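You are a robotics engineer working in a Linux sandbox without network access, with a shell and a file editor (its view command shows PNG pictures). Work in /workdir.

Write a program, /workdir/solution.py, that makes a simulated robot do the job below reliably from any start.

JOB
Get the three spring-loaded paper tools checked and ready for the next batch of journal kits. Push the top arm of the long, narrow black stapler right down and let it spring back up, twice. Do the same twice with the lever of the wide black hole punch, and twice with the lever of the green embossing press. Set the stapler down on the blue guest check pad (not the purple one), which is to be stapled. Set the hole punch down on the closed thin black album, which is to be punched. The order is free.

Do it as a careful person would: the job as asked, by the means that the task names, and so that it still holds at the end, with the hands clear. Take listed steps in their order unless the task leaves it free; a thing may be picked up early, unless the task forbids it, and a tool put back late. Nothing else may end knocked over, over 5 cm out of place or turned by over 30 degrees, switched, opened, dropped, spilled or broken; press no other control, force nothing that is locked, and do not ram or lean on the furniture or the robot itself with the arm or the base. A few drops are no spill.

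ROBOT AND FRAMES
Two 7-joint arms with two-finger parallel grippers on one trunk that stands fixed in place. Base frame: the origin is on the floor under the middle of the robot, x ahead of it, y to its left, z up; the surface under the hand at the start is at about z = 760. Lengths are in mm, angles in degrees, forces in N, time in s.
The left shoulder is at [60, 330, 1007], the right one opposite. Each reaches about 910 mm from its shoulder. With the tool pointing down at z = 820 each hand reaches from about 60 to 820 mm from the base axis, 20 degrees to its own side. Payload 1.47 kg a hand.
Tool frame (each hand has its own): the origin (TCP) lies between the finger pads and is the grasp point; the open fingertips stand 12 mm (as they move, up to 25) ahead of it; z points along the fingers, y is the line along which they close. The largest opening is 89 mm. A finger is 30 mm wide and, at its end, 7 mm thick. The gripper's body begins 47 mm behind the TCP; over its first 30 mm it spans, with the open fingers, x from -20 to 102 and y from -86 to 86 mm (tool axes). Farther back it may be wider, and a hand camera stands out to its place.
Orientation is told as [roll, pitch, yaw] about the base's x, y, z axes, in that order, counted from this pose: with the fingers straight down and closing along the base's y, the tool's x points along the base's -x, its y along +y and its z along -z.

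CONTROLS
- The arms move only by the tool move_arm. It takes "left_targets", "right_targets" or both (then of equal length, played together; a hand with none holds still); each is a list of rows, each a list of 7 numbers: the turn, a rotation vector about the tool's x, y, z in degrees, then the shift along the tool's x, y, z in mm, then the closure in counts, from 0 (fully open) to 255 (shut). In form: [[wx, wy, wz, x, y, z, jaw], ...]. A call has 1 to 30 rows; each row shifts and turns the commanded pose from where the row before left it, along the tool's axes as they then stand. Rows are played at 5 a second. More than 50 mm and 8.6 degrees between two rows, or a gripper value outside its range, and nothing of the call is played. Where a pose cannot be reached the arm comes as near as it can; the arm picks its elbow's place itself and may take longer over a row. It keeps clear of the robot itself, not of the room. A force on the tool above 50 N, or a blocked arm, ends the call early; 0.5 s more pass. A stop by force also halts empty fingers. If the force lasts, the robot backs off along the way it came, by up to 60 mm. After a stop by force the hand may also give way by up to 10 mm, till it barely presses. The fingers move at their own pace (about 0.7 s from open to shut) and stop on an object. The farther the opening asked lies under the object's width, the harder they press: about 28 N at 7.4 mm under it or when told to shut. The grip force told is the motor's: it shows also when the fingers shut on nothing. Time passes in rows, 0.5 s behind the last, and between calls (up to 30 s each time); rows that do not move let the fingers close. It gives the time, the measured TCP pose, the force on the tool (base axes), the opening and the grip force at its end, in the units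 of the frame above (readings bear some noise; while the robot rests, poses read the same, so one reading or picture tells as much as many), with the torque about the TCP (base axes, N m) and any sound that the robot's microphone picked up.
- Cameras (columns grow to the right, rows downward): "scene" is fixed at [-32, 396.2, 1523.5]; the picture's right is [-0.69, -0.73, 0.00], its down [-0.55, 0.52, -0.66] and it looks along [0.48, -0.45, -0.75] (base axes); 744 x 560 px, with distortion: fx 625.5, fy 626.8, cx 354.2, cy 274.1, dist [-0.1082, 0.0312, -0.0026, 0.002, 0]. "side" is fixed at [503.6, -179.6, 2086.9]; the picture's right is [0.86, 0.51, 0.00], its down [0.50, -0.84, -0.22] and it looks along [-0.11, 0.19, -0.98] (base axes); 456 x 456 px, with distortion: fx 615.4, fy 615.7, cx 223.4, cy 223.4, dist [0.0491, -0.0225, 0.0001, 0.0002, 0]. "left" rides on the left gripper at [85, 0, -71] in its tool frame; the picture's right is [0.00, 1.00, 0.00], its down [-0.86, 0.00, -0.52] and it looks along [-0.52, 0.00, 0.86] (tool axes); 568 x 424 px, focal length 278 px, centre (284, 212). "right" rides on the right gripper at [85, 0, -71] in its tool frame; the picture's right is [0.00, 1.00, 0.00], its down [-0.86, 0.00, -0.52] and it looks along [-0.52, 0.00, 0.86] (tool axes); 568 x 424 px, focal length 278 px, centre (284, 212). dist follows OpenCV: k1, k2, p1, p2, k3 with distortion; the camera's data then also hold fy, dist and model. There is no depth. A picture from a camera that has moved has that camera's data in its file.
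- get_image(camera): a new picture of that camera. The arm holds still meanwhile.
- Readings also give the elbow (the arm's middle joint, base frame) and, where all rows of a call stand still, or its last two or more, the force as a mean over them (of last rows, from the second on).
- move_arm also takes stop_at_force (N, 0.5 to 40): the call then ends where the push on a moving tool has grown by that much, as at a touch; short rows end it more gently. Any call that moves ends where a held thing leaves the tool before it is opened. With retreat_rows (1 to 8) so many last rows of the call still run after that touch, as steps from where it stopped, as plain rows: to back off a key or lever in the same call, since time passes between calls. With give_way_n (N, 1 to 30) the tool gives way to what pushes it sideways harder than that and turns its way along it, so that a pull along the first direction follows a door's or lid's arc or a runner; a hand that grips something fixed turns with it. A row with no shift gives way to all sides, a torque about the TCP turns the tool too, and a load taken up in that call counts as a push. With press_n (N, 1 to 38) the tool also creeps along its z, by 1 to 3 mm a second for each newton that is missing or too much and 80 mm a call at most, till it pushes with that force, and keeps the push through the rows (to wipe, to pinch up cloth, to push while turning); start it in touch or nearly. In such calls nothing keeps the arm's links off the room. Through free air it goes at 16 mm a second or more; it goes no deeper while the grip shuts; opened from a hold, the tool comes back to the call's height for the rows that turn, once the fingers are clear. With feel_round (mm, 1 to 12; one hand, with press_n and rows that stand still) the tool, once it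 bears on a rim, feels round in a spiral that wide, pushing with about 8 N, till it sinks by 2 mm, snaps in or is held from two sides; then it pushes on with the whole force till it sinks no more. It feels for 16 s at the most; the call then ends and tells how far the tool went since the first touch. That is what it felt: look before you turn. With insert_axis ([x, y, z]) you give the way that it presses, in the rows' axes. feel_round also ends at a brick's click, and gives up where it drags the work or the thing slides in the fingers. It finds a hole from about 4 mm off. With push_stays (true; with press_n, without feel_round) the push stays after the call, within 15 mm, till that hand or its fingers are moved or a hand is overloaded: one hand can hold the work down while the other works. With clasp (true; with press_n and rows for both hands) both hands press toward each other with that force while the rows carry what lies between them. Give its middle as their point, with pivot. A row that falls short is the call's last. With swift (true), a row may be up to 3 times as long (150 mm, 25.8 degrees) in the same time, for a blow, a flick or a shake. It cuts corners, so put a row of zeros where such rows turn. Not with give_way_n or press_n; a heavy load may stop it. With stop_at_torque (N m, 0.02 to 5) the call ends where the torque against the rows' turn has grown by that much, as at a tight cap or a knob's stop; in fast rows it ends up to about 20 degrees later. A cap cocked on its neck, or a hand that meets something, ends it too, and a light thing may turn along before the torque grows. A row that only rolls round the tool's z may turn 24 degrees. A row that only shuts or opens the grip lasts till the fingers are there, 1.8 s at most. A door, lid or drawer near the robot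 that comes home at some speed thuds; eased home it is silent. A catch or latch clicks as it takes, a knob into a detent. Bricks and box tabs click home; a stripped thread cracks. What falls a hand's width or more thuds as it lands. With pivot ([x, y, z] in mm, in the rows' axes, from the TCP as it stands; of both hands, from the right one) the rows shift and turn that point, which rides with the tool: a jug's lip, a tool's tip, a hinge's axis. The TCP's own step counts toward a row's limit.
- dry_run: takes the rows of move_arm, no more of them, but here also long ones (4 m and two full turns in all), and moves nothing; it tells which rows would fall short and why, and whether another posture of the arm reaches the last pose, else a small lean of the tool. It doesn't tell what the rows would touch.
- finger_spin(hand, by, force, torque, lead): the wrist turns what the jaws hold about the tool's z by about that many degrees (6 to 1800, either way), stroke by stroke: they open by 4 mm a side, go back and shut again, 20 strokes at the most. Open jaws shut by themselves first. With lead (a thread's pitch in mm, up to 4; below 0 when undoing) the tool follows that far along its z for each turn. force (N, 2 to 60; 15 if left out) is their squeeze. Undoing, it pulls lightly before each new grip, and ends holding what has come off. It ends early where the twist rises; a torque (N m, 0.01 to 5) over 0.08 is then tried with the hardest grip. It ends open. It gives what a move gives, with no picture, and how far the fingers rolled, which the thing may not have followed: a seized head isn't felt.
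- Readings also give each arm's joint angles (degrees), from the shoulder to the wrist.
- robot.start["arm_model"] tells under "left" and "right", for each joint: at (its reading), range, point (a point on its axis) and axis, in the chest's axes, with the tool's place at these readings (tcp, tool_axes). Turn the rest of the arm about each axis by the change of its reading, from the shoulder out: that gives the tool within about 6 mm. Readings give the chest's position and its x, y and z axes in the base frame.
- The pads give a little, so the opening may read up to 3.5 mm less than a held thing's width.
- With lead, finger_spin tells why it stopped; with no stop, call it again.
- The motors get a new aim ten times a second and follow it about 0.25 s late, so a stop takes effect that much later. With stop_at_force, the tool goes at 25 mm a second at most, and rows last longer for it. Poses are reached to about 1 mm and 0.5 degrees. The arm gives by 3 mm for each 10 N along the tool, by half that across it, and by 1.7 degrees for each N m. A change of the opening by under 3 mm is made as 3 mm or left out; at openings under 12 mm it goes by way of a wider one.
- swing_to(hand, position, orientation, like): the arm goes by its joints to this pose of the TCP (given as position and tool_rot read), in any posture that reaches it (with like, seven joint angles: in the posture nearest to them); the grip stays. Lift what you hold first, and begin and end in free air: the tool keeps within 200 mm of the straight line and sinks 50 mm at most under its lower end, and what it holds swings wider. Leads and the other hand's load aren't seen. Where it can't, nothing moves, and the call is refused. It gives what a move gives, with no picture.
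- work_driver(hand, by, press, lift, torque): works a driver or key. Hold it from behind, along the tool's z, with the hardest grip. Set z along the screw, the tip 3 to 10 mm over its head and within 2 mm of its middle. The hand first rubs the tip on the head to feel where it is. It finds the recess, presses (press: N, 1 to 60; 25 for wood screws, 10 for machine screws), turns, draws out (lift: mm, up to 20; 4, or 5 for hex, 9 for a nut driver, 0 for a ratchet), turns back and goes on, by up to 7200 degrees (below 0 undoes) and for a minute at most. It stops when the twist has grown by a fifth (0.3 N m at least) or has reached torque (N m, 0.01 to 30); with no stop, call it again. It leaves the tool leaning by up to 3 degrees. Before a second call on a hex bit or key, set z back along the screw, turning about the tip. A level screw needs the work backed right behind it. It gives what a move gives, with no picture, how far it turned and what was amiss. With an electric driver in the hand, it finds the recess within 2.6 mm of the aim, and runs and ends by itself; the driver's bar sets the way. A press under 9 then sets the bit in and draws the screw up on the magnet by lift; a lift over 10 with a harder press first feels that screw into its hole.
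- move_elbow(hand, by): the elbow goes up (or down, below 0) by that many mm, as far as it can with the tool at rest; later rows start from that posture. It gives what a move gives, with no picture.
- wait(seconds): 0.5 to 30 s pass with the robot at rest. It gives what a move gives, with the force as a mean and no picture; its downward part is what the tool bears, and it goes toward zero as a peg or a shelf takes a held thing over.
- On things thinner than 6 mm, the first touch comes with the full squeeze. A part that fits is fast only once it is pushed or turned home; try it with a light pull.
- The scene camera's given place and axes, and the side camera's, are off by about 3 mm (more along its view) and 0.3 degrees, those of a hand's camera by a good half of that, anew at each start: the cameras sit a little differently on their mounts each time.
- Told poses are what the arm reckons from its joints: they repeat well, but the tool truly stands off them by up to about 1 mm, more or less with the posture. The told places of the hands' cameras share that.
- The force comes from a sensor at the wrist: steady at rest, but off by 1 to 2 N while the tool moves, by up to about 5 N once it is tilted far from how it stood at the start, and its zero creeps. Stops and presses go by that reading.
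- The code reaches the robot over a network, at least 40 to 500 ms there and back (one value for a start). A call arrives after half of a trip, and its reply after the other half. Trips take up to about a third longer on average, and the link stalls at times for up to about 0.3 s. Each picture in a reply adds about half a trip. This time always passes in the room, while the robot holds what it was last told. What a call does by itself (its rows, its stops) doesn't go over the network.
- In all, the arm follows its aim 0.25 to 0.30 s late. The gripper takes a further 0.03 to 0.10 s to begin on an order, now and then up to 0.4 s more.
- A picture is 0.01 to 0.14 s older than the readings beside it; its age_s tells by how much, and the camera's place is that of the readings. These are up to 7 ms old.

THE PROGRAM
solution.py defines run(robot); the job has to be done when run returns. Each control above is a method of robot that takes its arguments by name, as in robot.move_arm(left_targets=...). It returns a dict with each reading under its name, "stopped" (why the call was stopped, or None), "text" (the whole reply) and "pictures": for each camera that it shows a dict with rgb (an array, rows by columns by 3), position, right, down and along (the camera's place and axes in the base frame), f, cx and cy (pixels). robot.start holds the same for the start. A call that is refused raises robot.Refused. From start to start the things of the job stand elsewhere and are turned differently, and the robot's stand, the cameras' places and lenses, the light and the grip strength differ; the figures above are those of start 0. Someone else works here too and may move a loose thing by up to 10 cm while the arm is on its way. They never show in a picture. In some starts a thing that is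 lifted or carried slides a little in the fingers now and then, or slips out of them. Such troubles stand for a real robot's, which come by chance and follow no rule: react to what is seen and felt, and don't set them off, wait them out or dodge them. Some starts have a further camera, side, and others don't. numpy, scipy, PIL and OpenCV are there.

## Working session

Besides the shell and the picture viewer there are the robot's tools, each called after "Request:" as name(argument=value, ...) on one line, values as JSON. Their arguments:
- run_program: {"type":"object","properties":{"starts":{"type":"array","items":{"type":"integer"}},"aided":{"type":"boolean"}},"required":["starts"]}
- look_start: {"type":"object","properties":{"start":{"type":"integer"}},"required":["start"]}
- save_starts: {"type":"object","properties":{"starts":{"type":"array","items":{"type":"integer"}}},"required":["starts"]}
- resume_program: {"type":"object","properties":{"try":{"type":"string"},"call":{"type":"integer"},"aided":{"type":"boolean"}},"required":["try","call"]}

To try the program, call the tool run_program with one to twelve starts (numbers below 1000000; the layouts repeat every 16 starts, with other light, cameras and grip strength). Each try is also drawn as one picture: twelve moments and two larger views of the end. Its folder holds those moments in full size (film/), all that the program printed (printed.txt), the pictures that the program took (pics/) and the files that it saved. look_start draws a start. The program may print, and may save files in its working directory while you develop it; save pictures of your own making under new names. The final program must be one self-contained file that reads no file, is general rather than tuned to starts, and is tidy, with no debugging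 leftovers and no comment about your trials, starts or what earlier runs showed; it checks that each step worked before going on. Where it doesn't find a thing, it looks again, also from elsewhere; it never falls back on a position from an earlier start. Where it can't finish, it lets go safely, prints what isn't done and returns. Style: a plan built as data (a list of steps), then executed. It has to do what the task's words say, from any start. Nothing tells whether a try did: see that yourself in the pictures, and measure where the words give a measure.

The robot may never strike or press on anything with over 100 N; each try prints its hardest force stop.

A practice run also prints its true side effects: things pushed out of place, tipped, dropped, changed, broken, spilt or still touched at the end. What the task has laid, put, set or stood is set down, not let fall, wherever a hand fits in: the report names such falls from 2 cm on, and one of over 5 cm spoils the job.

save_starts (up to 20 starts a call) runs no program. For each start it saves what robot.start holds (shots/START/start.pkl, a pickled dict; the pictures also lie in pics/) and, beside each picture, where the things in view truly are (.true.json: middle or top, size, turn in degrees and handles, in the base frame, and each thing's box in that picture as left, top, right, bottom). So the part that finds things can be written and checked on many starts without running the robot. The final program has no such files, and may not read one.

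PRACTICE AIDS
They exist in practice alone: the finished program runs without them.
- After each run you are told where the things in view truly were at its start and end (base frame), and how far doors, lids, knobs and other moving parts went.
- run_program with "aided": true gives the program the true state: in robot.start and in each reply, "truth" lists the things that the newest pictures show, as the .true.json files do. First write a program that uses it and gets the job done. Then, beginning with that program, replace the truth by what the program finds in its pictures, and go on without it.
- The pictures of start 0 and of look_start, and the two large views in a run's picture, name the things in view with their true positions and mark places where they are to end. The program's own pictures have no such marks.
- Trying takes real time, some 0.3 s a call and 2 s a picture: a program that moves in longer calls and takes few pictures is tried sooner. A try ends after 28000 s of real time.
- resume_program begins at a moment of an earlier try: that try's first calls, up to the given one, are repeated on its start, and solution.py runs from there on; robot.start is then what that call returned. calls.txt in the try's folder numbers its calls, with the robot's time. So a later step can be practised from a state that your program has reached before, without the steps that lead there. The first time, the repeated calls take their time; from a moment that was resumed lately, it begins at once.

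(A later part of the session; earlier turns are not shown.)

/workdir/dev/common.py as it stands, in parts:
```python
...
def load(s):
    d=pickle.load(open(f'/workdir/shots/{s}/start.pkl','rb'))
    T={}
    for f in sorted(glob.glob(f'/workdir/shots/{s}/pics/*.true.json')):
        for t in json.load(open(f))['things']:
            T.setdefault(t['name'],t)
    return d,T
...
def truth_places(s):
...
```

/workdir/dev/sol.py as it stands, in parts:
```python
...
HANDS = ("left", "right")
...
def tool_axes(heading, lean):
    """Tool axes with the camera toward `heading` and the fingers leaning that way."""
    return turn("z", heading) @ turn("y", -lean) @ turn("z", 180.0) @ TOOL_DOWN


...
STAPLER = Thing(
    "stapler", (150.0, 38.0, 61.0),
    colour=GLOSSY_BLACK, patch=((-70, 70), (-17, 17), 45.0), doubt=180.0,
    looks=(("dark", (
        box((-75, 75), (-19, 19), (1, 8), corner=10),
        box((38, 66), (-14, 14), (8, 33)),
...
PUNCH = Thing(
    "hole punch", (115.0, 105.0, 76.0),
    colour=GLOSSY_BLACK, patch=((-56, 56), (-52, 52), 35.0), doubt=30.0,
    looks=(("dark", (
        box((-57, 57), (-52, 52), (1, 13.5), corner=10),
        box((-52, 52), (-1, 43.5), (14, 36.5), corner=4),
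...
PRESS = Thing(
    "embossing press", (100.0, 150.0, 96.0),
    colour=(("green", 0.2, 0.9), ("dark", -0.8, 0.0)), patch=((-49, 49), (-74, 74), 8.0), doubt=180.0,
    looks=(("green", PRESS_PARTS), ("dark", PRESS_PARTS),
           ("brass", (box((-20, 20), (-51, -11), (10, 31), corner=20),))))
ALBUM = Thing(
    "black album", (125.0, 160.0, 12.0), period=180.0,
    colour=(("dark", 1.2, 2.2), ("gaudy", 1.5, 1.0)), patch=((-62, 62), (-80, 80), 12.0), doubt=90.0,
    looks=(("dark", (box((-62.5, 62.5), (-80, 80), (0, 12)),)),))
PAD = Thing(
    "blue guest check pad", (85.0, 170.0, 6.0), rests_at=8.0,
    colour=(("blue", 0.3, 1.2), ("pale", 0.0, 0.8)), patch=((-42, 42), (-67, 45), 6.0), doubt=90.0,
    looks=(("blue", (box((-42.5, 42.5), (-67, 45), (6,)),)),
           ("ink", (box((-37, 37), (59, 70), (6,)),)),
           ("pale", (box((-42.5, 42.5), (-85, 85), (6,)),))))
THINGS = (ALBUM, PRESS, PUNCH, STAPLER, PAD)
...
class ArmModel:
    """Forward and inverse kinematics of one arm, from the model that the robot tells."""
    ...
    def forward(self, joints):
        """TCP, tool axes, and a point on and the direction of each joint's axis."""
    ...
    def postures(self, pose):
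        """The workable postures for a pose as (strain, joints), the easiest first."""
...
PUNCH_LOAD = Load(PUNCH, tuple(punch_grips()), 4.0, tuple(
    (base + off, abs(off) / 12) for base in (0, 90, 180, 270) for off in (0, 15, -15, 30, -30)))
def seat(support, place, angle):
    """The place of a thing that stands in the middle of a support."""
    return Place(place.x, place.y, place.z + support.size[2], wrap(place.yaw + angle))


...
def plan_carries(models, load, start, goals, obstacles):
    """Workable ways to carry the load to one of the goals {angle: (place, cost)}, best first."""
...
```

Request:
run_program(starts=[0], aided=true)

```text
start 0: the program ran to its end; ended at 285 s after 165 calls; force stops 0; side effects: none; picture: runs/007_start0/film.png
truly, at the start (base frame, mm): stapler arm middle [367.0, 240.0, 801.0], turned to -0.0 degrees (shut 0.0, open 9.0); hole punch lever middle [331.0, 59.0, 818.0], turned to -0.0 degrees (shut 0.0, open 16.0); embossing press lever middle [368.0, -230.0, 808.0], turned to -13.0 degrees (shut -13.0, open 0.0); stapler middle [368.0, 241.0, 776.0], turned -138.0 degrees; guest check pad middle [630.0, 53.0, 771.0], turned -126.0 degrees; hole punch middle [321.0, 62.0, 779.0], turned 73.0 degrees; black album middle [576.0, -84.0, 766.0], turned 88.0 degrees; embossing press middle [385.0, -230.0, 781.0], turned -90.0 degrees; sleigh envelope middle [604.0, 276.0, 765.0], turned -113.0 degrees; black album cover middle [576.0, -81.0, 771.0], turned to -0.0 degrees (shut 0.0, open 178.0); grey receipt card middle [624.0, 363.0, 769.0], turned -92.0 degrees; teddy bear envelope middle [643.0, 268.0, 766.0], turned -113.0 degrees; manila tag card middle [624.0, 416.0, 768.0], turned -80.0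 degrees; postage stamp middle [661.0, 368.0, 771.0], turned -111.0 degrees; postage stamp middle [656.0, 391.0, 771.0], turned -125.0 degrees; cactus envelope middle [678.0, 255.0, 766.0], turned -114.0 degrees
truly, at the end (base frame, mm): stapler arm middle [634.0, 52.0, 815.0], turned to -0.0 degrees (shut 0.0, open 9.0); hole punch lever middle [581.0, -93.0, 830.0], turned to -0.0 degrees (shut 0.0, open 16.0); embossing press lever middle [368.0, -230.0, 808.0], turned to -13.0 degrees (shut -13.0, open 0.0); stapler middle [633.0, 54.0, 790.0], turned -36.0 degrees; guest check pad middle [632.0, 51.0, 770.0], turned -126.0 degrees; hole punch middle [581.0, -83.0, 791.0], turned -1.0 degrees; black album middle [576.0, -84.0, 766.0], turned 87.0 degrees
truly, parts that move: stapler arm turns from 0 (shut) to 9 (open) degrees: -0 at the start, -0 to 9 on the way, -0 at the end; hole punch lever turns from 0 (shut) to 16 (open) degrees: -0 at the start, -0 to 15.8 on the way, -0 at the end; embossing press lever turns from -13 (shut) to 0 (open) degrees: -13 at the start, -13 to 0 on the way, -13 at the end; black album cover turns from 0 (shut) to 178 (open) degrees: -0 at the start, -0 to -0 on the way, -0 at the end; top check of the blue pad turns from 0 (shut) to 170 (open) degrees: -0 at the start, -0 to -0 on the way, -0 at the end; top check of the purple pad turns from 0 (shut) to 170 (open) degrees: -0 at the start, -0 to -0 on the way, -0 at the end
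-90) 0.64/0.43 err 2.2,0.3,0.1
  see#57 hole punc v4 (322,64,760,72) 0.63/0.48 err 1.2,2.1,-1.0
  see#57 stapler v4 (635,54,774,-35) 0.81/0.58 err 2.2,0.5,1.0
  see#57 blue gues v4 (634,52,768,-125) 0.77/0.46 err 2.2,0.7,0.7
   232.4 move_ l n=3 p=[ 299.8  519.9 1149.8] F=[-3.1  0.3  0.8] T=[0.04, -0.22, 0.21] w=61.6   
   238.2 swing l n=0 p=[273.4 -19.3 980.1] F=[-0.3  1.2  2.6] T=[-0.4, 0.07, -0.05] w=61.6 [ 71.  26.   6.  90. -30. 115. 150.]  
  see#58 hole punc v1 (322,62,760,73) 0.77/0.63 err 0.5,0.2,-0.2
   240.0 move_ l n=3 p=[273.2 -21.1 909.8] F=[-0.4  1.4  2.9] T=[-0.45, 0.07, -0.07] w=61.6   
  see#59 hole punc v1 (321,63,760,73) 0.71/0.49 err 0.2,0.5,0.1
   245.3 move_ l n=3 p=[273.4 -22.1 803.3] F=[-0.4  1.3  2.9] T=[-0.47, 0.07, -0.06] w=61.6   
  see#60 hole punc v1 (321,62,760,72) 0.60/0.29 err 0.2,-0.1,-0.9
   248.5 move_ l n=5 p=[282.6   9.7 803.2] F=[-0.5  1.3  2.7] T=[-0.42, 0.04, -0.08] w=61.6   
   250.2 move_ l n=3 p=[282.6   9.7 803.4] F=[-0.3  0.4  2.7] T=[-0.35, 0.2, -0.03] w=44.5   
   252.0 move_ l n=5 p=[282.4  10.2 813.2] F=[-0.8  1.3 -1.4] T=[-0.59, 0.17, -0.09] w=44.5   
   263.9 move_ l n=18 p=[517.6 -58.7 836.2] F=[-3.4  1.  -1.5] T=[0.01, 0.25, -0.1] w=44.5   
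   265.8 move_ l n=4 p=[518.3 -58.7 818.7] F=[-3.5  1.  -1.4] T=[0.02, 0.26, -0.09] w=44.5   
   267.3 move_ l n=4 p=[518.5 -59.1 818.6] F=[-3.   1.5 -0.7] T=[-0.02, 0.15, -0.04] w=44.5   
   268.7 move_ l n=4 p=[518.3 -59.  817.7] F=[-3.9  1.7  1.6] T=[-0.17, -0.06, -0.06] w=44.5   
   270.1 move_ l n=4 p=[518.2 -59.2 816.8] F=[-3.9  1.6  2.5] T=[-0.2, -0.14, -0.04] w=44.5   
   271.6 move_ l n=4 p=[518.1 -59.  815.9] F=[-4.   1.6  3.1] T=[-0.16, -0.23, -0.01] w=44.0   
   273.0 move_ l n=4 p=[518.  -59.1 815. ] F=[-3.9  1.7  3.6] T=[-0.12, -0.3, -0.02] w=44.0   
   275.3 move_ l n=3 p=[518.  -58.9 815.1] F=[-3.3  1.1  2.2] T=[-0.07, 0.02, -0.09] w=61.6   
   277.5 move_ l n=1 p=[477.8 -57.4 813.4] F=[-3.3  1.3  2.5] T=[-0.08, 0.05, -0.13] w=61.6   
   279.6 move_ l n=7 p=[477.6 -56.3 980.4] F=[-3.3  1.2  2.3] T=[-0.07, 0.03, -0.12] w=61.6   
   284.7 swing l n=0 p=[ 300.4  519.8 1150.2] F=[-3.   0.4  0.6] T=[0.01, -0.21, 0.19] w=61.6 [ -57.  -30.  -13.  126.   41.   99. -106.]  
done: work the lever of the stapler 2 times
NOT DONE: work the lever of the hole punch 2 times (the left hand was stopped: the arm fell short)
done: work the lever of the embossing press 2 times
done: set the stapler on the blue guest check pad
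done: set the hole punch on the black album
```

```bash
cd /workdir; grep -v "see#.* v4" runs/007_start0/printed.txt | cut -c1-170 | head -150
```

```text
     3.4 swing l n=0 p=[ 299.9  519.9 1150.1] F=[-3.4  0.3  0.9] T=[0.05, -0.24, 0.22] w=88.8 [ -58.  -30.  -13.  126.   42.  100. -107.]  
     6.4 swing r n=0 p=[ 299.7 -519.9 1149.6] F=[-0.6 -0.2  0. ] T=[0.03, -0.06, -0.03] w=88.8 [ -58.  -30.  -13.  126.   41.   99. -106.]  
    10.5 swing l n=0 p=[ 449.4  190.  1109.5] F=[-2.3  1.   1.5] T=[-0.12, -0.14, -0.09] w=88.8 [ -0. -40.  21. 139.   2.  45.  18.]  
    13.8 swing r n=0 p=[ 449.8 -190.3 1110.1] F=[ 0.1 -0.2 -0.2] T=[0.03, 0.0, 0.01] w=88.8 [ -0. -40.  21. 139.   3.  45.  18.]  
    17.4 swing l n=0 p=[ 299.2  520.3 1149.9] F=[-3.4  0.2  0.5] T=[0.02, -0.28, 0.22] w=88.8 [ -58.  -30.  -12.  126.   41.   99. -107.]  
    20.7 swing r n=0 p=[ 299.7 -520.2 1150. ] F=[-0.2 -0.3  0.1] T=[0.03, -0.01, 0.0] w=88.8 [ -58.  -30.  -13.  126.   41.   99. -106.]  
  see#10 black alb v6 (577,-82,760,88) 0.89/0.43 err 0.9,1.5,-0.2
  see#10 embossing v6 (386,-229,760,-90) 0.65/0.46 err 1.2,0.6,0.2
  see#10 hole punc v6 (321,64,760,72) 0.56/0.45 err -0.4,1.8,-0.6
  see#10 stapler v6 (370,240,760,-138) 0.76/0.62 err 1.7,-0.7,0.2
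  see#10 blue gues v6 (631,53,768,-126) 0.74/0.54 err 0.8,-0.4,0.4
    27.6 move_ l n=3 p=[ 299.5  520.  1149.9] F=[-3.5  0.4  0.9] T=[0.03, -0.26, 0.21] w=88.8   
    29.8 swing l n=0 p=[410.5 277.3 980. ] F=[ 0.2  0.4 -0.2] T=[-0.07, 0.02, 0.01] w=88.8 [  6. -23.   3. 137.   1.  66. -40.]  
  see#11 stapler v1 (367,242,760,-138) 0.89/0.57 err -0.8,0.9,-0.1
    31.3 move_ l n=3 p=[407.5 278.2 908.8] F=[-0.1  0.1  0. ] T=[-0.01, 0.0, 0.0] w=0.0   
    33.7 move_ l n=2 p=[408.  278.3 865.2] F=[-0.2  0.1  0.3] T=[-0.01, -0.03, 0.0] w=0.0   
  see#12 stapler v1 (367,242,760,-138) 0.87/0.49 err -0.8,0.6,-0.1
    35.2 move_ l n=1 p=[407.7 277.4 856.7] F=[0.  0.  0.3] T=[0.02, 0.0, 0.0] w=0.0   
    37.9 move_ l n=4 p=[410.  278.4 825.3] F=[-0.4  3.  10.6] T=[0.02, 0.04, -0.01] w=0.0   
    39.7 move_ l n=6 p=[408.  277.4 837.2] F=[-0.7  0.   1.5] T=[-0.04, 0.07, -0.01] w=0.0   
    41.3 move_ l n=5 p=[408.4 278.2 864.5] F=[0.  0.1 0. ] T=[-0.01, 0.01, 0.0] w=0.0   
    42.2 move_ l n=1 p=[408.3 278.2 864.4] F=[-0.1  0.1 -0.2] T=[-0.01, 0.0, 0.01] w=0.0   
  see#13 stapler v1 (367,242,760,-138) 0.87/0.48 err -0.8,0.6,-0.1
    43.4 move_ l n=1 p=[407.6 277.3 856.1] F=[0.  0.2 0.2] T=[-0.03, 0.01, 0.0] w=0.0   
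    46.1 move_ l n=4 p=[410.1 278.7 825.1] F=[-0.4  3.  10.7] T=[0.01, 0.05, 0.0] w=0.0   
    48.0 move_ l n=6 p=[408.2 277.3 837. ] F=[-0.8 -0.2  1.6] T=[-0.03, 0.02, 0.0] w=0.0   
    49.6 move_ l n=5 p=[407.8 278.3 864.2] F=[0.1 0.  0. ] T=[0.0, 0.02, 0.0] w=0.0   
    51.3 move_ l n=5 p=[407.6 278.4 979.1] F=[ 0.2  0.2 -0.1] T=[-0.03, 0.03, 0.0] w=0.0   
    53.5 swing l n=0 p=[ 299.1  520.2 1150.3] F=[-3.4  0.4  0.7] T=[0.03, -0.25, 0.21] w=0.0 [ -58.  -30.  -13.  126.   41.  100. -106.]  
    58.5 move_ l n=3 p=[ 299.4  520.  1150.1] F=[-3.4  0.3  1. ] T=[0.05, -0.23, 0.22] w=88.8   
    61.4 swing l n=0 p=[354.4  53.5 980.2] F=[ 0.1  0.1 -0.1] T=[0.0, 0.03, 0.0] w=88.8 [ 39. -13.   4. 128.   1.  65. -65.]  
  see#18 hole punc v1 (322,63,760,73) 0.67/0.38 err 0.9,1.1,-0.4
    63.1 move_ l n=3 p=[354.6  54.1 908.8] F=[-0.2  0.2  0.2] T=[-0.03, -0.02, 0.0] w=0.0   
    65.0 move_ l n=1 p=[354.5  53.4 877.6] F=[0.1 0.1 0. ] T=[-0.02, 0.02, 0.0] w=0.0   
  see#19 hole punc v1 (322,64,760,73) 0.83/0.51 err 0.9,1.8,0.1
    66.4 move_ l n=1 p=[355.4  54.4 870.2] F=[0.4 0.  0.5] T=[-0.01, 0.06, 0.0] w=0.0   
    69.3 move_ l n=5 p=[360.7  52.  837.4] F=[ 5.3  1.2 13.8] T=[0.14, -0.17, -0.03] w=0.0   
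work the lever of the hole punch 2 times: the left hand was stopped: the arm fell short
    71.2 move_ l n=6 p=[357.6  53.8 970.2] F=[ 0.2  0.1 -0.3] T=[-0.02, 0.02, 0.02] w=0.0   
    73.9 swing l n=0 p=[ 299.6  520.5 1149.5] F=[-3.6  0.1  0.8] T=[0.05, -0.27, 0.26] w=0.0 [ -58.  -30.  -13.  126.   41.   99. -107.]  
    79.0 move_ l n=3 p=[ 300.   520.2 1149.8] F=[-3.6  0.2  0.8] T=[0.04, -0.27, 0.26] w=88.8   
    81.7 swing l n=0 p=[354.5  53.4 980.4] F=[-0.2  0.1 -0.1] T=[-0.01, -0.01, 0.0] w=88.8 [ 39. -13.   4. 128.   1.  65. -66.]  
  see#24 hole punc v1 (322,63,760,73) 0.67/0.40 err 0.9,1.1,-0.4
    83.4 move_ l n=3 p=[354.1  53.1 908.7] F=[-0.2  0.  -0.1] T=[0.0, -0.02, 0.0] w=0.0   
    85.3 move_ l n=1 p=[354.5  53.1 876.9] F=[-0.2  0.  -0.3] T=[0.0, -0.02, 0.01] w=0.0   
  see#25 hole punc v1 (322,63,760,73) 0.84/0.51 err 1.2,1.5,-0.2
    86.7 move_ l n=1 p=[354.4  53.1 869.2] F=[-0.3  0.2 -0.1] T=[-0.03, -0.03, 0.0] w=0.0   
    89.7 move_ l n=5 p=[360.7  51.1 837.2] F=[ 5.   0.7 13.8] T=[0.15, -0.18, -0.04] w=0.0   
work the lever of the hole punch 2 times: the left hand was stopped: the arm fell short
    91.5 move_ l n=6 p=[356.   52.9 970.3] F=[-0.1  0.  -0.3] T=[0.01, -0.01, -0.01] w=0.0   
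    94.2 swing l n=0 p=[ 299.5  519.8 1150.6] F=[-3.6  0.3  1. ] T=[0.06, -0.25, 0.24] w=0.0 [ -58.  -30.  -13.  126.   41.  100. -107.]  
    99.4 move_ l n=3 p=[ 299.8  520.  1150.2] F=[-3.5  0.3  0.8] T=[0.04, -0.26, 0.24] w=88.8   
   104.5 swing l n=0 p=[354.7  53.  979.5] F=[ 0.   0.2 -0.6] T=[-0.03, 0.0, 0.0] w=88.8 [ 32. -13.  10. 128.   2.  65. 114.]  
  see#30 hole punc v1 (321,62,760,73) 0.64/0.40 err 0.2,-0.1,-0.2
   106.2 move_ l n=3 p=[353.4  52.1 909.8] F=[0.3 0.  0.1] T=[-0.01, 0.03, 0.01] w=0.0   
   108.1 move_ l n=1 p=[353.6  52.  878.5] F=[0.1 0.1 0. ] T=[-0.02, 0.02, 0.0] w=0.0   
  see#31 hole punc v1 (322,61,760,73) 0.79/0.28 err 0.9,-0.8,-0.2
   109.5 move_ l n=1 p=[354.   51.5 870. ] F=[0.2 0.1 0. ] T=[-0.02, 0.03, 0.0] w=0.0   
   112.4 move_ l n=5 p=[359.9  48.8 837.4] F=[ 4.8  1.  13.3] T=[0.16, -0.18, -0.04] w=0.0   
work the lever of the hole punch 2 times: the left hand was stopped: the arm fell short
   114.3 move_ l n=6 p=[356.7  51.  971.6] F=[ 0.2  0.2 -0.3] T=[-0.04, 0.02, 0.0] w=0.0   
   119.4 swing l n=0 p=[ 300.1  519.9 1149.9] F=[-3.4  0.4  0.8] T=[0.02, -0.26, 0.2] w=0.0 [ -58.  -30.  -13.  126.   41.  100. -106.]  
   123.9 move_ r n=3 p=[ 299.8 -520.1 1149.9] F=[-0.2  0.1 -0.5] T=[0.04, -0.07, -0.03] w=88.8   
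   126.2 swing r n=0 p=[ 329.9 -229.2  979.8] F=[ 0.3 -0.3 -0.1] T=[0.04, 0.04, 0.01] w=88.8 [ 17. -37.   3. 147.   2.  70. -72.]  
  see#36 embossing v1 (384,-229,760,-90) 0.62/0.47 err -0.6,0.9,-0.1
   128.4 move_ r n=3 p=[ 327.5 -229.3  908.6] F=[ 0.   0.5 -0.1] T=[-0.07, 0.0, 0.0] w=0.0   
   129.5 move_ r n=1 p=[ 327.8 -229.4  898.2] F=[-0.1  0.1 -0.3] T=[-0.02, -0.01, 0.01] w=0.0   
  see#37 embossing v1 (384,-229,760,-90) 0.62/0.37 err -1.2,1.2,0.1
   130.8 move_ r n=1 p=[ 326.5 -229.5  890.4] F=[-0.2  0.  -0.3] T=[0.0, -0.03, 0.01] w=0.0   
   133.9 move_ r n=5 p=[ 327.7 -228.5  850.6] F=[-4.8 -0.5 14. ] T=[-0.05, 0.09, 0.01] w=0.0   
   135.9 move_ r n=7 p=[ 327.4 -229.   870.8] F=[2.  0.  1.6] T=[0.0, -0.04, 0.01] w=0.0   
   137.6 move_ r n=5 p=[ 326.5 -229.   897.6] F=[-0.1  0.4 -0.4] T=[-0.05, -0.02, 0.0] w=0.0   
   138.4 move_ r n=1 p=[ 326.5 -229.   897.5] F=[ 0.1  0.1 -0.2] T=[-0.02, 0.01, 0.0] w=0.0   
  see#38 embossing v1 (384,-229,760,-90) 0.61/0.36 err -0.9,0.9,0.1
   139.8 move_ r n=1 p=[ 326.4 -229.2  890.3] F=[-0.2  0.  -0.1] T=[0.0, -0.03, 0.01] w=0.0   
   142.8 move_ r n=5 p=[ 328.  -229.   850.7] F=[-3.9 -0.8 13.3] T=[0.01, 0.11, 0.0] w=0.0   
   144.9 move_ r n=7 p=[ 327.3 -229.6  870.6] F=[ 1.7 -1.6  1.7] T=[0.05, -0.03, 0.01] w=0.0   
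   146.5 move_ r n=5 p=[ 326.9 -229.1  898.2] F=[-0.4 -0.4 -0.2] T=[0.06, -0.06, 0.0] w=0.0   
   147.9 move_ r n=4 p=[ 327.2 -229.8  980. ] F=[ 0.2 -0.1 -0.4] T=[0.02, 0.03, 0.0] w=0.0   
   150.4 swing r n=0 p=[ 299.7 -520.  1150.3] F=[ 0.1  0.4 -0.1] T=[-0.02, 0.01, -0.03] w=0.0 [ -58.  -30.  -13.  126.   41.   99. -106.]  
   155.9 move_ l n=3 p=[ 300.3  520.2 1150.3] F=[-3.5  0.5  0.7] T=[0.01, -0.27, 0.23] w=72.0   
   158.1 swing l n=0 p=[387.3 257.4 979.7] F=[ 0.3 -0.1 -1.1] T=[-0.04, 0.12, -0.02] w=72.0 [   6.  -12.   -4.  127.   16.   84. -142.]  
  see#43 stapler v1 (368,241,760,-138) 0.90/0.88 err -0.5,-0.1,0.4
   159.8 move_ l n=3 p=[385.2 256.8 911.1] F=[ 0.3 -0.4 -1.3] T=[0.0, 0.11, -0.03] w=72.0   
  see#44 stapler v1 (367,241,760,-138) 0.83/0.74 err -0.5,0.2,0.1
   162.4 move_ l n=2 p=[384.9 257.  869.4] F=[ 0.4 -0.5 -1.3] T=[0.01, 0.13, -0.04] w=72.0   
  see#45 stapler v1 (367,241,760,-138) 0.86/0.66 err -0.8,-0.1,0.4
   166.9 move_ l n=6 p=[370.  243.3 804.7] F=[ 0.1 -0.2 -1.1] T=[-0.02, 0.09, -0.01] w=72.0   
   168.5 move_ l n=3 p=[370.2 243.2 805. ] F=[ 0.4 -0.8 -0.6] T=[0.05, 0.09, -0.03] w=35.3   
   170.2 move_ l n=5 p=[370.1 243.3 814.2] F=[ 0.2 -0.7 -3.8] T=[0.05, 0.09, -0.03] w=35.3   
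   185.2 move_ l n=22 p=[628.9  56.6 838.3] F=[-1.5  0.2 -2. ] T=[0.0, -0.15, 0.05] w=35.3   
   187.1 move_ l n=4 p=[629.5  56.1 823.8] F=[-1.3  0.6  3.3] T=[-0.14, -0.39, 0.06] w=35.3   
   188.6 move_ l n=4 p=[629.5  56.1 823.6] F=[-1.7  0.3  4.3] T=[-0.15, -0.43, 0.06] w=35.3   
   190.0 move_ l n=4 p=[629.8  56.  823.5] F=[-2.1  0.4  5.3] T=[-0.13, -0.44, 0.05] w=35.3   
   191.4 move_ l n=4 p=[630.2  56.1 823.5] F=[-2.5  0.6  6.6] T=[-0.13, -0.44, 0.05] w=35.3   
   192.9 move_ l n=4 p=[630.5  56.  823.5] F=[-2.1  0.5  6.5] T=[-0.14, -0.45, 0.04] w=35.3   
   194.3 move_ l n=4 p=[630.4  55.9 823.3] F=[-1.5  0.5  7.3] T=[-0.13, -0.45, 0.05] w=35.3   
   195.8 move_ l n=4 p=[630.5  55.8 823.1] F=[-2.1  0.7  8.2] T=[-0.16, -0.52, 0.07] w=35.3   
   197.2 move_ l n=4 p=[630.9  55.4 823.1] F=[-2.7  1.   9.7] T=[-0.2, -0.56, 0.06] w=35.3   
   198.6 move_ l n=4 p=[631.3  55.1 822.7] F=[-3.2  1.2 10.2] T=[-0.23, -0.58, 0.06] w=35.3   
   201.5 move_ l n=3 p=[630.7  55.3 823.6] F=[-1.5  0.3  0.6] T=[-0.02, -0.16, 0.05] w=72.8   
   205.4 move_ l n=3 p=[609.6  70.4 891. ] F=[-1.4  0.3  0.4] T=[-0.02, -0.16, 0.05] w=72.8   
   206.9 move_ l n=4 p=[609.   70.6 980. ] F=[-1.5  0.2  0.2] T=[-0.01, -0.17, 0.05] w=72.8   
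   209.7 swing l n=0 p=[ 299.4  520.  1150.1] F=[-3.2  0.4  0.9] T=[0.04, -0.2, 0.19] w=72.8 [ -58.  -30.  -13.  126.   41.   99. -107.]  
   217.2 move_ l n=3 p=[ 299.8  519.9 1149.8] F=[-3.1  0.2  0.9] T=[0.05, -0.21, 0.21] w=61.6   
  REFUSED swing_to it found no way there; nothing moved
set the hole punch on the black album: the left arm cannot swing there: it found no way there; nothing moved
   224.7 move_ l n=3 p=[ 299.8  519.9 1149.8] F=[-3.2  0.2  0.9] T=[0.05, -0.21, 0.22] w=61.6   
  REFUSED swing_to it found no way there; nothing moved
set the hole punch on the black album: the left arm cannot swing there: it found no way there; nothing moved
   232.4 move_ l n=3 p=[ 299.8  519.9 1149.8] F=[-3.1  0.3  0.8] T=[0.04, -0.22, 0.21] w=61.6   
   238.2 swing l n=0 p=[273.4 -19.3 980.1] F=[-0.3  1.2  2.6] T=[-0.4, 0.07, -0.05] w=61.6 [ 71.  26.   6.  90. -30. 115. 150.]  
  see#58 hole punc v1 (322,62,760,73) 0.77/0.63 err 0.5,0.2,-0.2
   240.0 move_ l n=3 p=[273.2 -21.1 909.8] F=[-0.4  1.4  2.9] T=[-0.45, 0.07, -0.07] w=61.6   
  see#59 hole punc v1 (321,63,760,73) 0.71/0.49 err 0.2,0.5,0.1
   245.3 move_ l n=3 p=[273.4 -22.1 803.3] F=[-0.4  1.3  2.9] T=[-0.47, 0.07, -0.06] w=61.6   
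  see#60 hole punc v1 (321,62,760,72) 0.60/0.29 err 0.2,-0.1,-0.9
   248.5 move_ l n=5 p=[282.6   9.7 803.2] F=[-0.5  1.3  2.7] T=[-0.42, 0.04, -0.08] w=61.6   
   250.2 move_ l n=3 p=[282.6   9.7 803.4] F=[-0.3  0.4  2.7] T=[-0.35, 0.2, -0.03] w=44.5   
   252.0 move_ l n=5 p=[282.4  10.2 813.2] F=[-0.8  1.3 -1.4] T=[-0.59, 0.17, -0.09] w=44.5   
   263.9 move_ l n=18 p=[517.6 -58.7 836.2] F=[-3.4  1.  -1.5] T=[0.01, 0.25, -0.1] w=44.5   
   265.8 move_ l n=4 p=[518.3 -58.7 818.7] F=[-3.5  1.  -1.4] T=[0.02, 0.26, -0.09] w=44.5   
   267.3 move_ l n=4 p=[518.5 -59.1 818.6] F=[-3.   1.5 -0.7] T=[-0.02, 0.15, -0.04] w=44.5   
   268.7 move_ l n=4 p=[518.3 -59.  817.7] F=[-3.9  1.7  1.6] T=[-0.17, -0.06, -0.06] w=44.5   
   270.1 move_ l n=4 p=[518.2 -59.2 816.8] F=[-3.9  1.6  2.5] T=[-0.2, -0.14, -0.04] w=44.5   
   271.6 move_ l n=4 p=[518.1 -59.  815.9] F=[-4.   1.6  3.1] T=[-0.16, -0.23, -0.01] w=44.0   
   273.0 move_ l n=4 p=[518.  -59.1 815. ] F=[-3.9  1.7  3.6] T=[-0.12, -0.3, -0.02] w=44.0   
   275.3 move_ l n=3 p=[518.  -58.9 815.1] F=[-3.3  1.1  2.2] T=[-0.07, 0.02, -0.09] w=61.6   
   277.5 move_ l n=1 p=[477.8 -57.4 813.4] F=[-3.3  1.3  2.5] T=[-0.08, 0.05, -0.13] w=61.6   
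   279.6 move_ l n=7 p=[477.6 -56.3 980.4] F=[-3.3  1.2  2.3] T=[-0.07, 0.03, -0.12] w=61.6   
   284.7 swing l n=0 p=[ 300.4  519.8 1150.2] F=[-3.   0.4  0.6] T=[0.01, -0.21, 0.19] w=61.6 [ -57.  -30.  -13.  126.   41.   99. -106.]  
done: work the lever of the stapler 2 times
NOT DONE: work the lever of the hole punch 2 times (the left hand was stopped: the arm fell short)
done: work the lever of the embossing press 2 times
done: set the stapler on the blue guest check pad
done: set the hole punch on the black album
```

View /workdir/runs/007_start0/film.png

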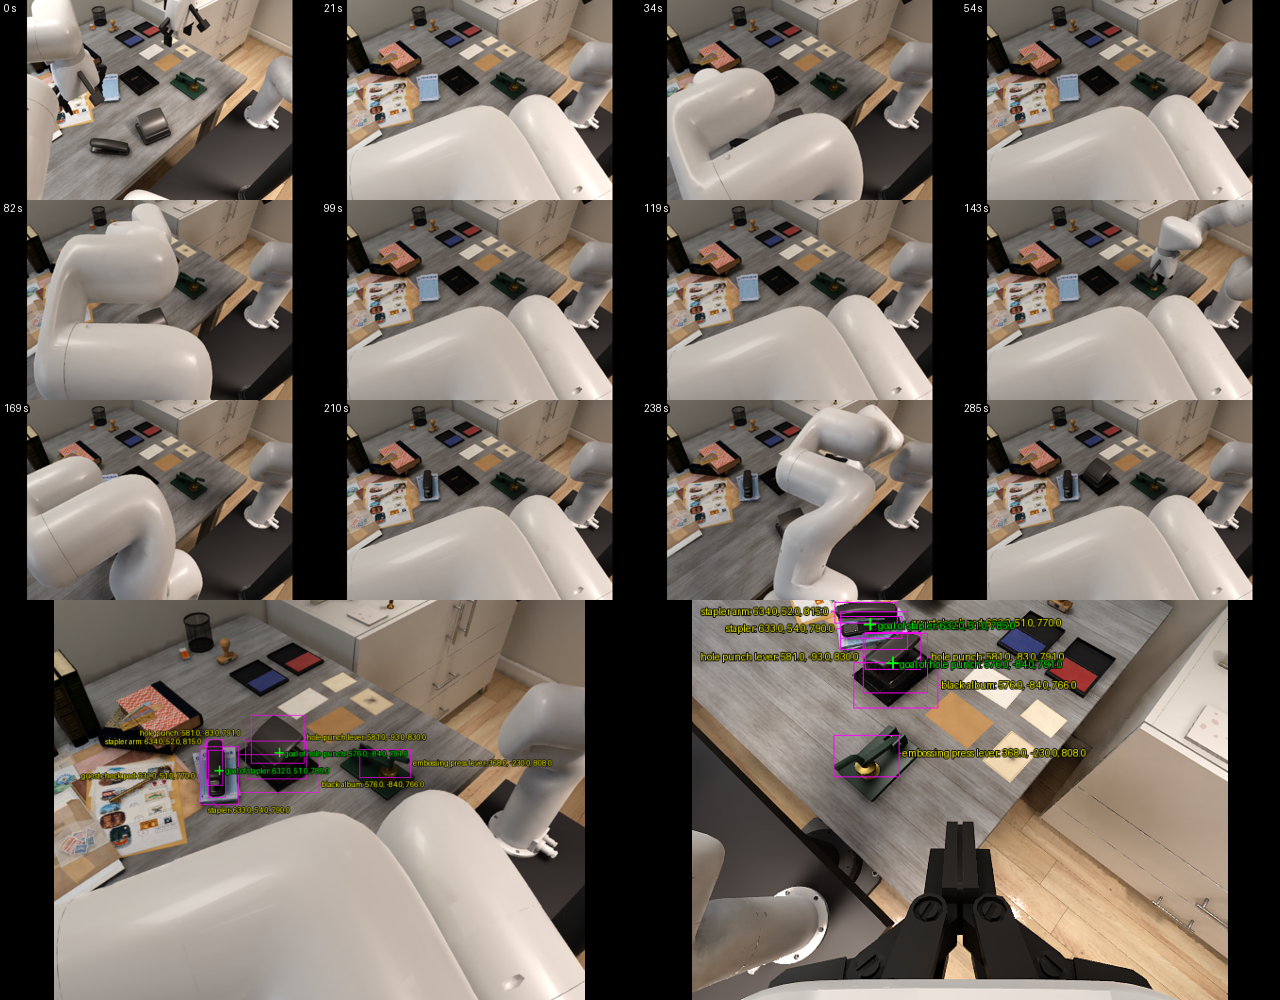

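```bash
cd /workdir; grep "see#.* v4" runs/007_start0/printed.txt | cut -c1-100 | tail -22; ls runs/007_start0 | head; cd dev; cat > t_sw.py <<'E'
import sys; sys.path.insert(0,'/workdir/dev')
from common import *
from sol import *
np.set_printoptions(precision=0,suppress=True,linewidth=200)
d,TT=load(0); T=truth_places(0); print(TT['stapler'])
models={h:ArmModel(d,h) for h in HANDS}
K={th:T[th.name] for th in THINGS}; K[STAPLER]=seat(PAD,K[PAD],90)
L=PUNCH_LOAD
goals={a:(seat(ALBUM,K[ALBUM],a),c) for a,c in L.turns}
cs=plan_carries(models,L,K[PUNCH],goals,{t:K[t] for t in (STAPLER,PRESS)})
for c in cs: print(c.hand,c.grip.heading,c.grip.lean,c.angle,round(c.cost,1),c.posture)
m=models['left']; print(m.low,m.high)
q0=np.array([-58,-30,-13,126,42,100,-107.])
for q1 in (cs[0].posture,np.array([71,26,6,90,-30,115,150.])):
  for s in np.linspace(0,1,7):
    t,R,P,_=m.forward(q0+s*(q1-q0)); print(t,P[4],R[:,2].round(1)*10)
for P,h,l in [((360,440,1130),-50,62),((400,440,1130),-50,62),((400,420,1130),-45,60),((420,420,1100),-45,60)]:
    pose=(np.array(P,float),tool_axes(h,l)); st,q=m.postures(pose)[0]; pts=m.forward(q)[2]; print(P,round(st,1),q,pts[3],pts[4])
E
OMP_NUM_THREADS=1 python3 t_sw.py
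```

```text
  see#35 stapler v4 (369,242,760,-139) 0.74/0.59 err 1.4,0.6,-0.7
  see#35 blue gues v4 (632,54,768,-126) 0.76/0.56 err 2.0,0.9,0.4
  see#42 black alb v4 (578,-82,760,88) 0.93/0.45 err 2.1,1.5,-0.2
  see#42 embossing v4 (387,-230,760,-90) 0.64/0.42 err 2.2,0.3,0.1
  see#42 hole punc v4 (322,64,760,72) 0.64/0.50 err 1.2,2.0,-1.1
  see#42 stapler v4 (369,242,760,-139) 0.71/0.58 err 1.4,0.6,-0.7
  see#42 blue gues v4 (632,54,768,-126) 0.76/0.57 err 2.0,0.9,0.4
  see#49 black alb v4 (578,-82,760,88) 0.93/0.50 err 2.1,1.5,-0.2
  see#49 embossing v4 (387,-230,760,-90) 0.65/0.42 err 2.2,0.3,0.1
  see#49 hole punc v4 (322,64,760,72) 0.64/0.48 err 1.2,2.1,-1.0
  see#49 stapler v4 (635,54,774,-35) 0.81/0.58 err 2.2,0.5,1.0
  see#49 blue gues v4 (634,52,768,-125) 0.76/0.48 err 2.2,0.7,0.7
  see#53 black alb v4 (578,-82,760,88) 0.93/0.49 err 2.1,1.5,-0.2
  see#53 embossing v4 (387,-230,760,-90) 0.65/0.43 err 2.2,0.3,0.1
  see#53 hole punc v4 (322,64,760,72) 0.63/0.48 err 1.2,2.1,-1.0
  see#53 stapler v4 (635,54,774,-35) 0.81/0.59 err 2.2,0.5,1.0
  see#53 blue gues v4 (634,52,768,-125) 0.76/0.45 err 2.2,0.7,0.7
  see#57 black alb v4 (578,-82,760,88) 0.93/0.49 err 2.1,1.5,-0.2
  see#57 embossing v4 (387,-230,760,-90) 0.64/0.43 err 2.2,0.3,0.1
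  see#57 hole punc v4 (322,64,760,72) 0.63/0.48 err 1.2,2.1,-1.0
  see#57 stapler v4 (635,54,774,-35) 0.81/0.58 err 2.2,0.5,1.0
  see#57 blue gues v4 (634,52,768,-125) 0.77/0.46 err 2.2,0.7,0.7
calls.txt
film
film.png
log.pkl
pics
printed.txt
solution.py
{'name': 'stapler', 'centre': [368.0, 241.0, 776.0], 'size': [150.0, 38.0, 32.0], 'yaw': -138.0, 'tilt': 0, 'foot_top_z': [760.0, 792.0], 'box': [222, 56, 309, 150]}
left 0.0 64 270 1.8 [ 75.  31.   3.  85. -32. 121. 150.]
left 0.0 57 270 1.9 [ 73.  26.   4.  89. -29. 115. 150.]
left 0.0 50 270 2.3 [ 71.  21.   5.  93. -27. 109. 150.]
right 0.0 50 270 2.6 [  40.  -23.  -16.  155. -108.  -31.   71.]
right 0.0 50 0 2.9 [  40.  -23.  -16.  155. -108.  -31.   71.]
right 0.0 57 270 3.0 [ 22. -22.  -3. 165. -84. -42.  45.]
left 0.0 64 255 3.3 [ 75.  31.   3.  85. -32. 121. 150.]
[-175. -116. -175.   -3. -175.  -95. -175.] [175. 118. 175. 181. 175. 178. 175.]
[ 298.  519. 1151.] [ 115.  578. 1323.] [ 6. -5. -6.]
[ 344.  445. 1104.] [ 258.  559. 1319.] [ 1. -6. -8.]
[ 368.  369. 1065.] [ 388.  465. 1304.] [-3. -5. -8.]
[ 379.  288. 1036.] [ 466.  305. 1278.] [-6. -0. -8.]
[ 377.  197. 1014.] [ 460.  112. 1243.] [-5.  4. -7.]
[348.  90. 996.] [ 361.  -70. 1199.] [-2.  8. -6.]
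[273. -22. 980.] [ 180. -195. 1147.] [ 3.  9. -4.]
[ 298.  519. 1151.] [ 115.  578. 1323.] [ 6. -5. -6.]
[ 344.  445. 1103.] [ 255.  556. 1319.] [ 1. -6. -8.]
[ 368.  367. 1065.] [ 379.  463. 1305.] [-3. -5. -8.]
[ 379.  286. 1035.] [ 452.  310. 1282.] [-6. -1. -8.]
[ 375.  196. 1013.] [ 448.  126. 1251.] [-5.  4. -8.]
[345.  91. 995.] [ 356.  -48. 1212.] [-2.  7. -7.]
[275. -18. 978.] [ 189. -171. 1168.] [ 2.  8. -5.]
(360, 440, 1130) 0.1 [ -54.  -30.   -6.  135.   55.   98. -112.] [  -5.  250. 1286.] [ 175.  551. 1271.]
(400, 440, 1130) 0.1 [ -43.  -26.   -9.  133.   56.   91. -109.] [  -8.  279. 1292.] [ 213.  552. 1268.]
(400, 420, 1130) 0.1 [ -41.  -34.   -8.  138.   56.   84. -103.] [ -36.  256. 1279.] [ 203.  513. 1268.]
(420, 420, 1100) 0.1 [ -39.  -31.   -7.  140.   58.   79. -107.] [ -25.  269. 1286.] [ 225.  512. 1242.]
```

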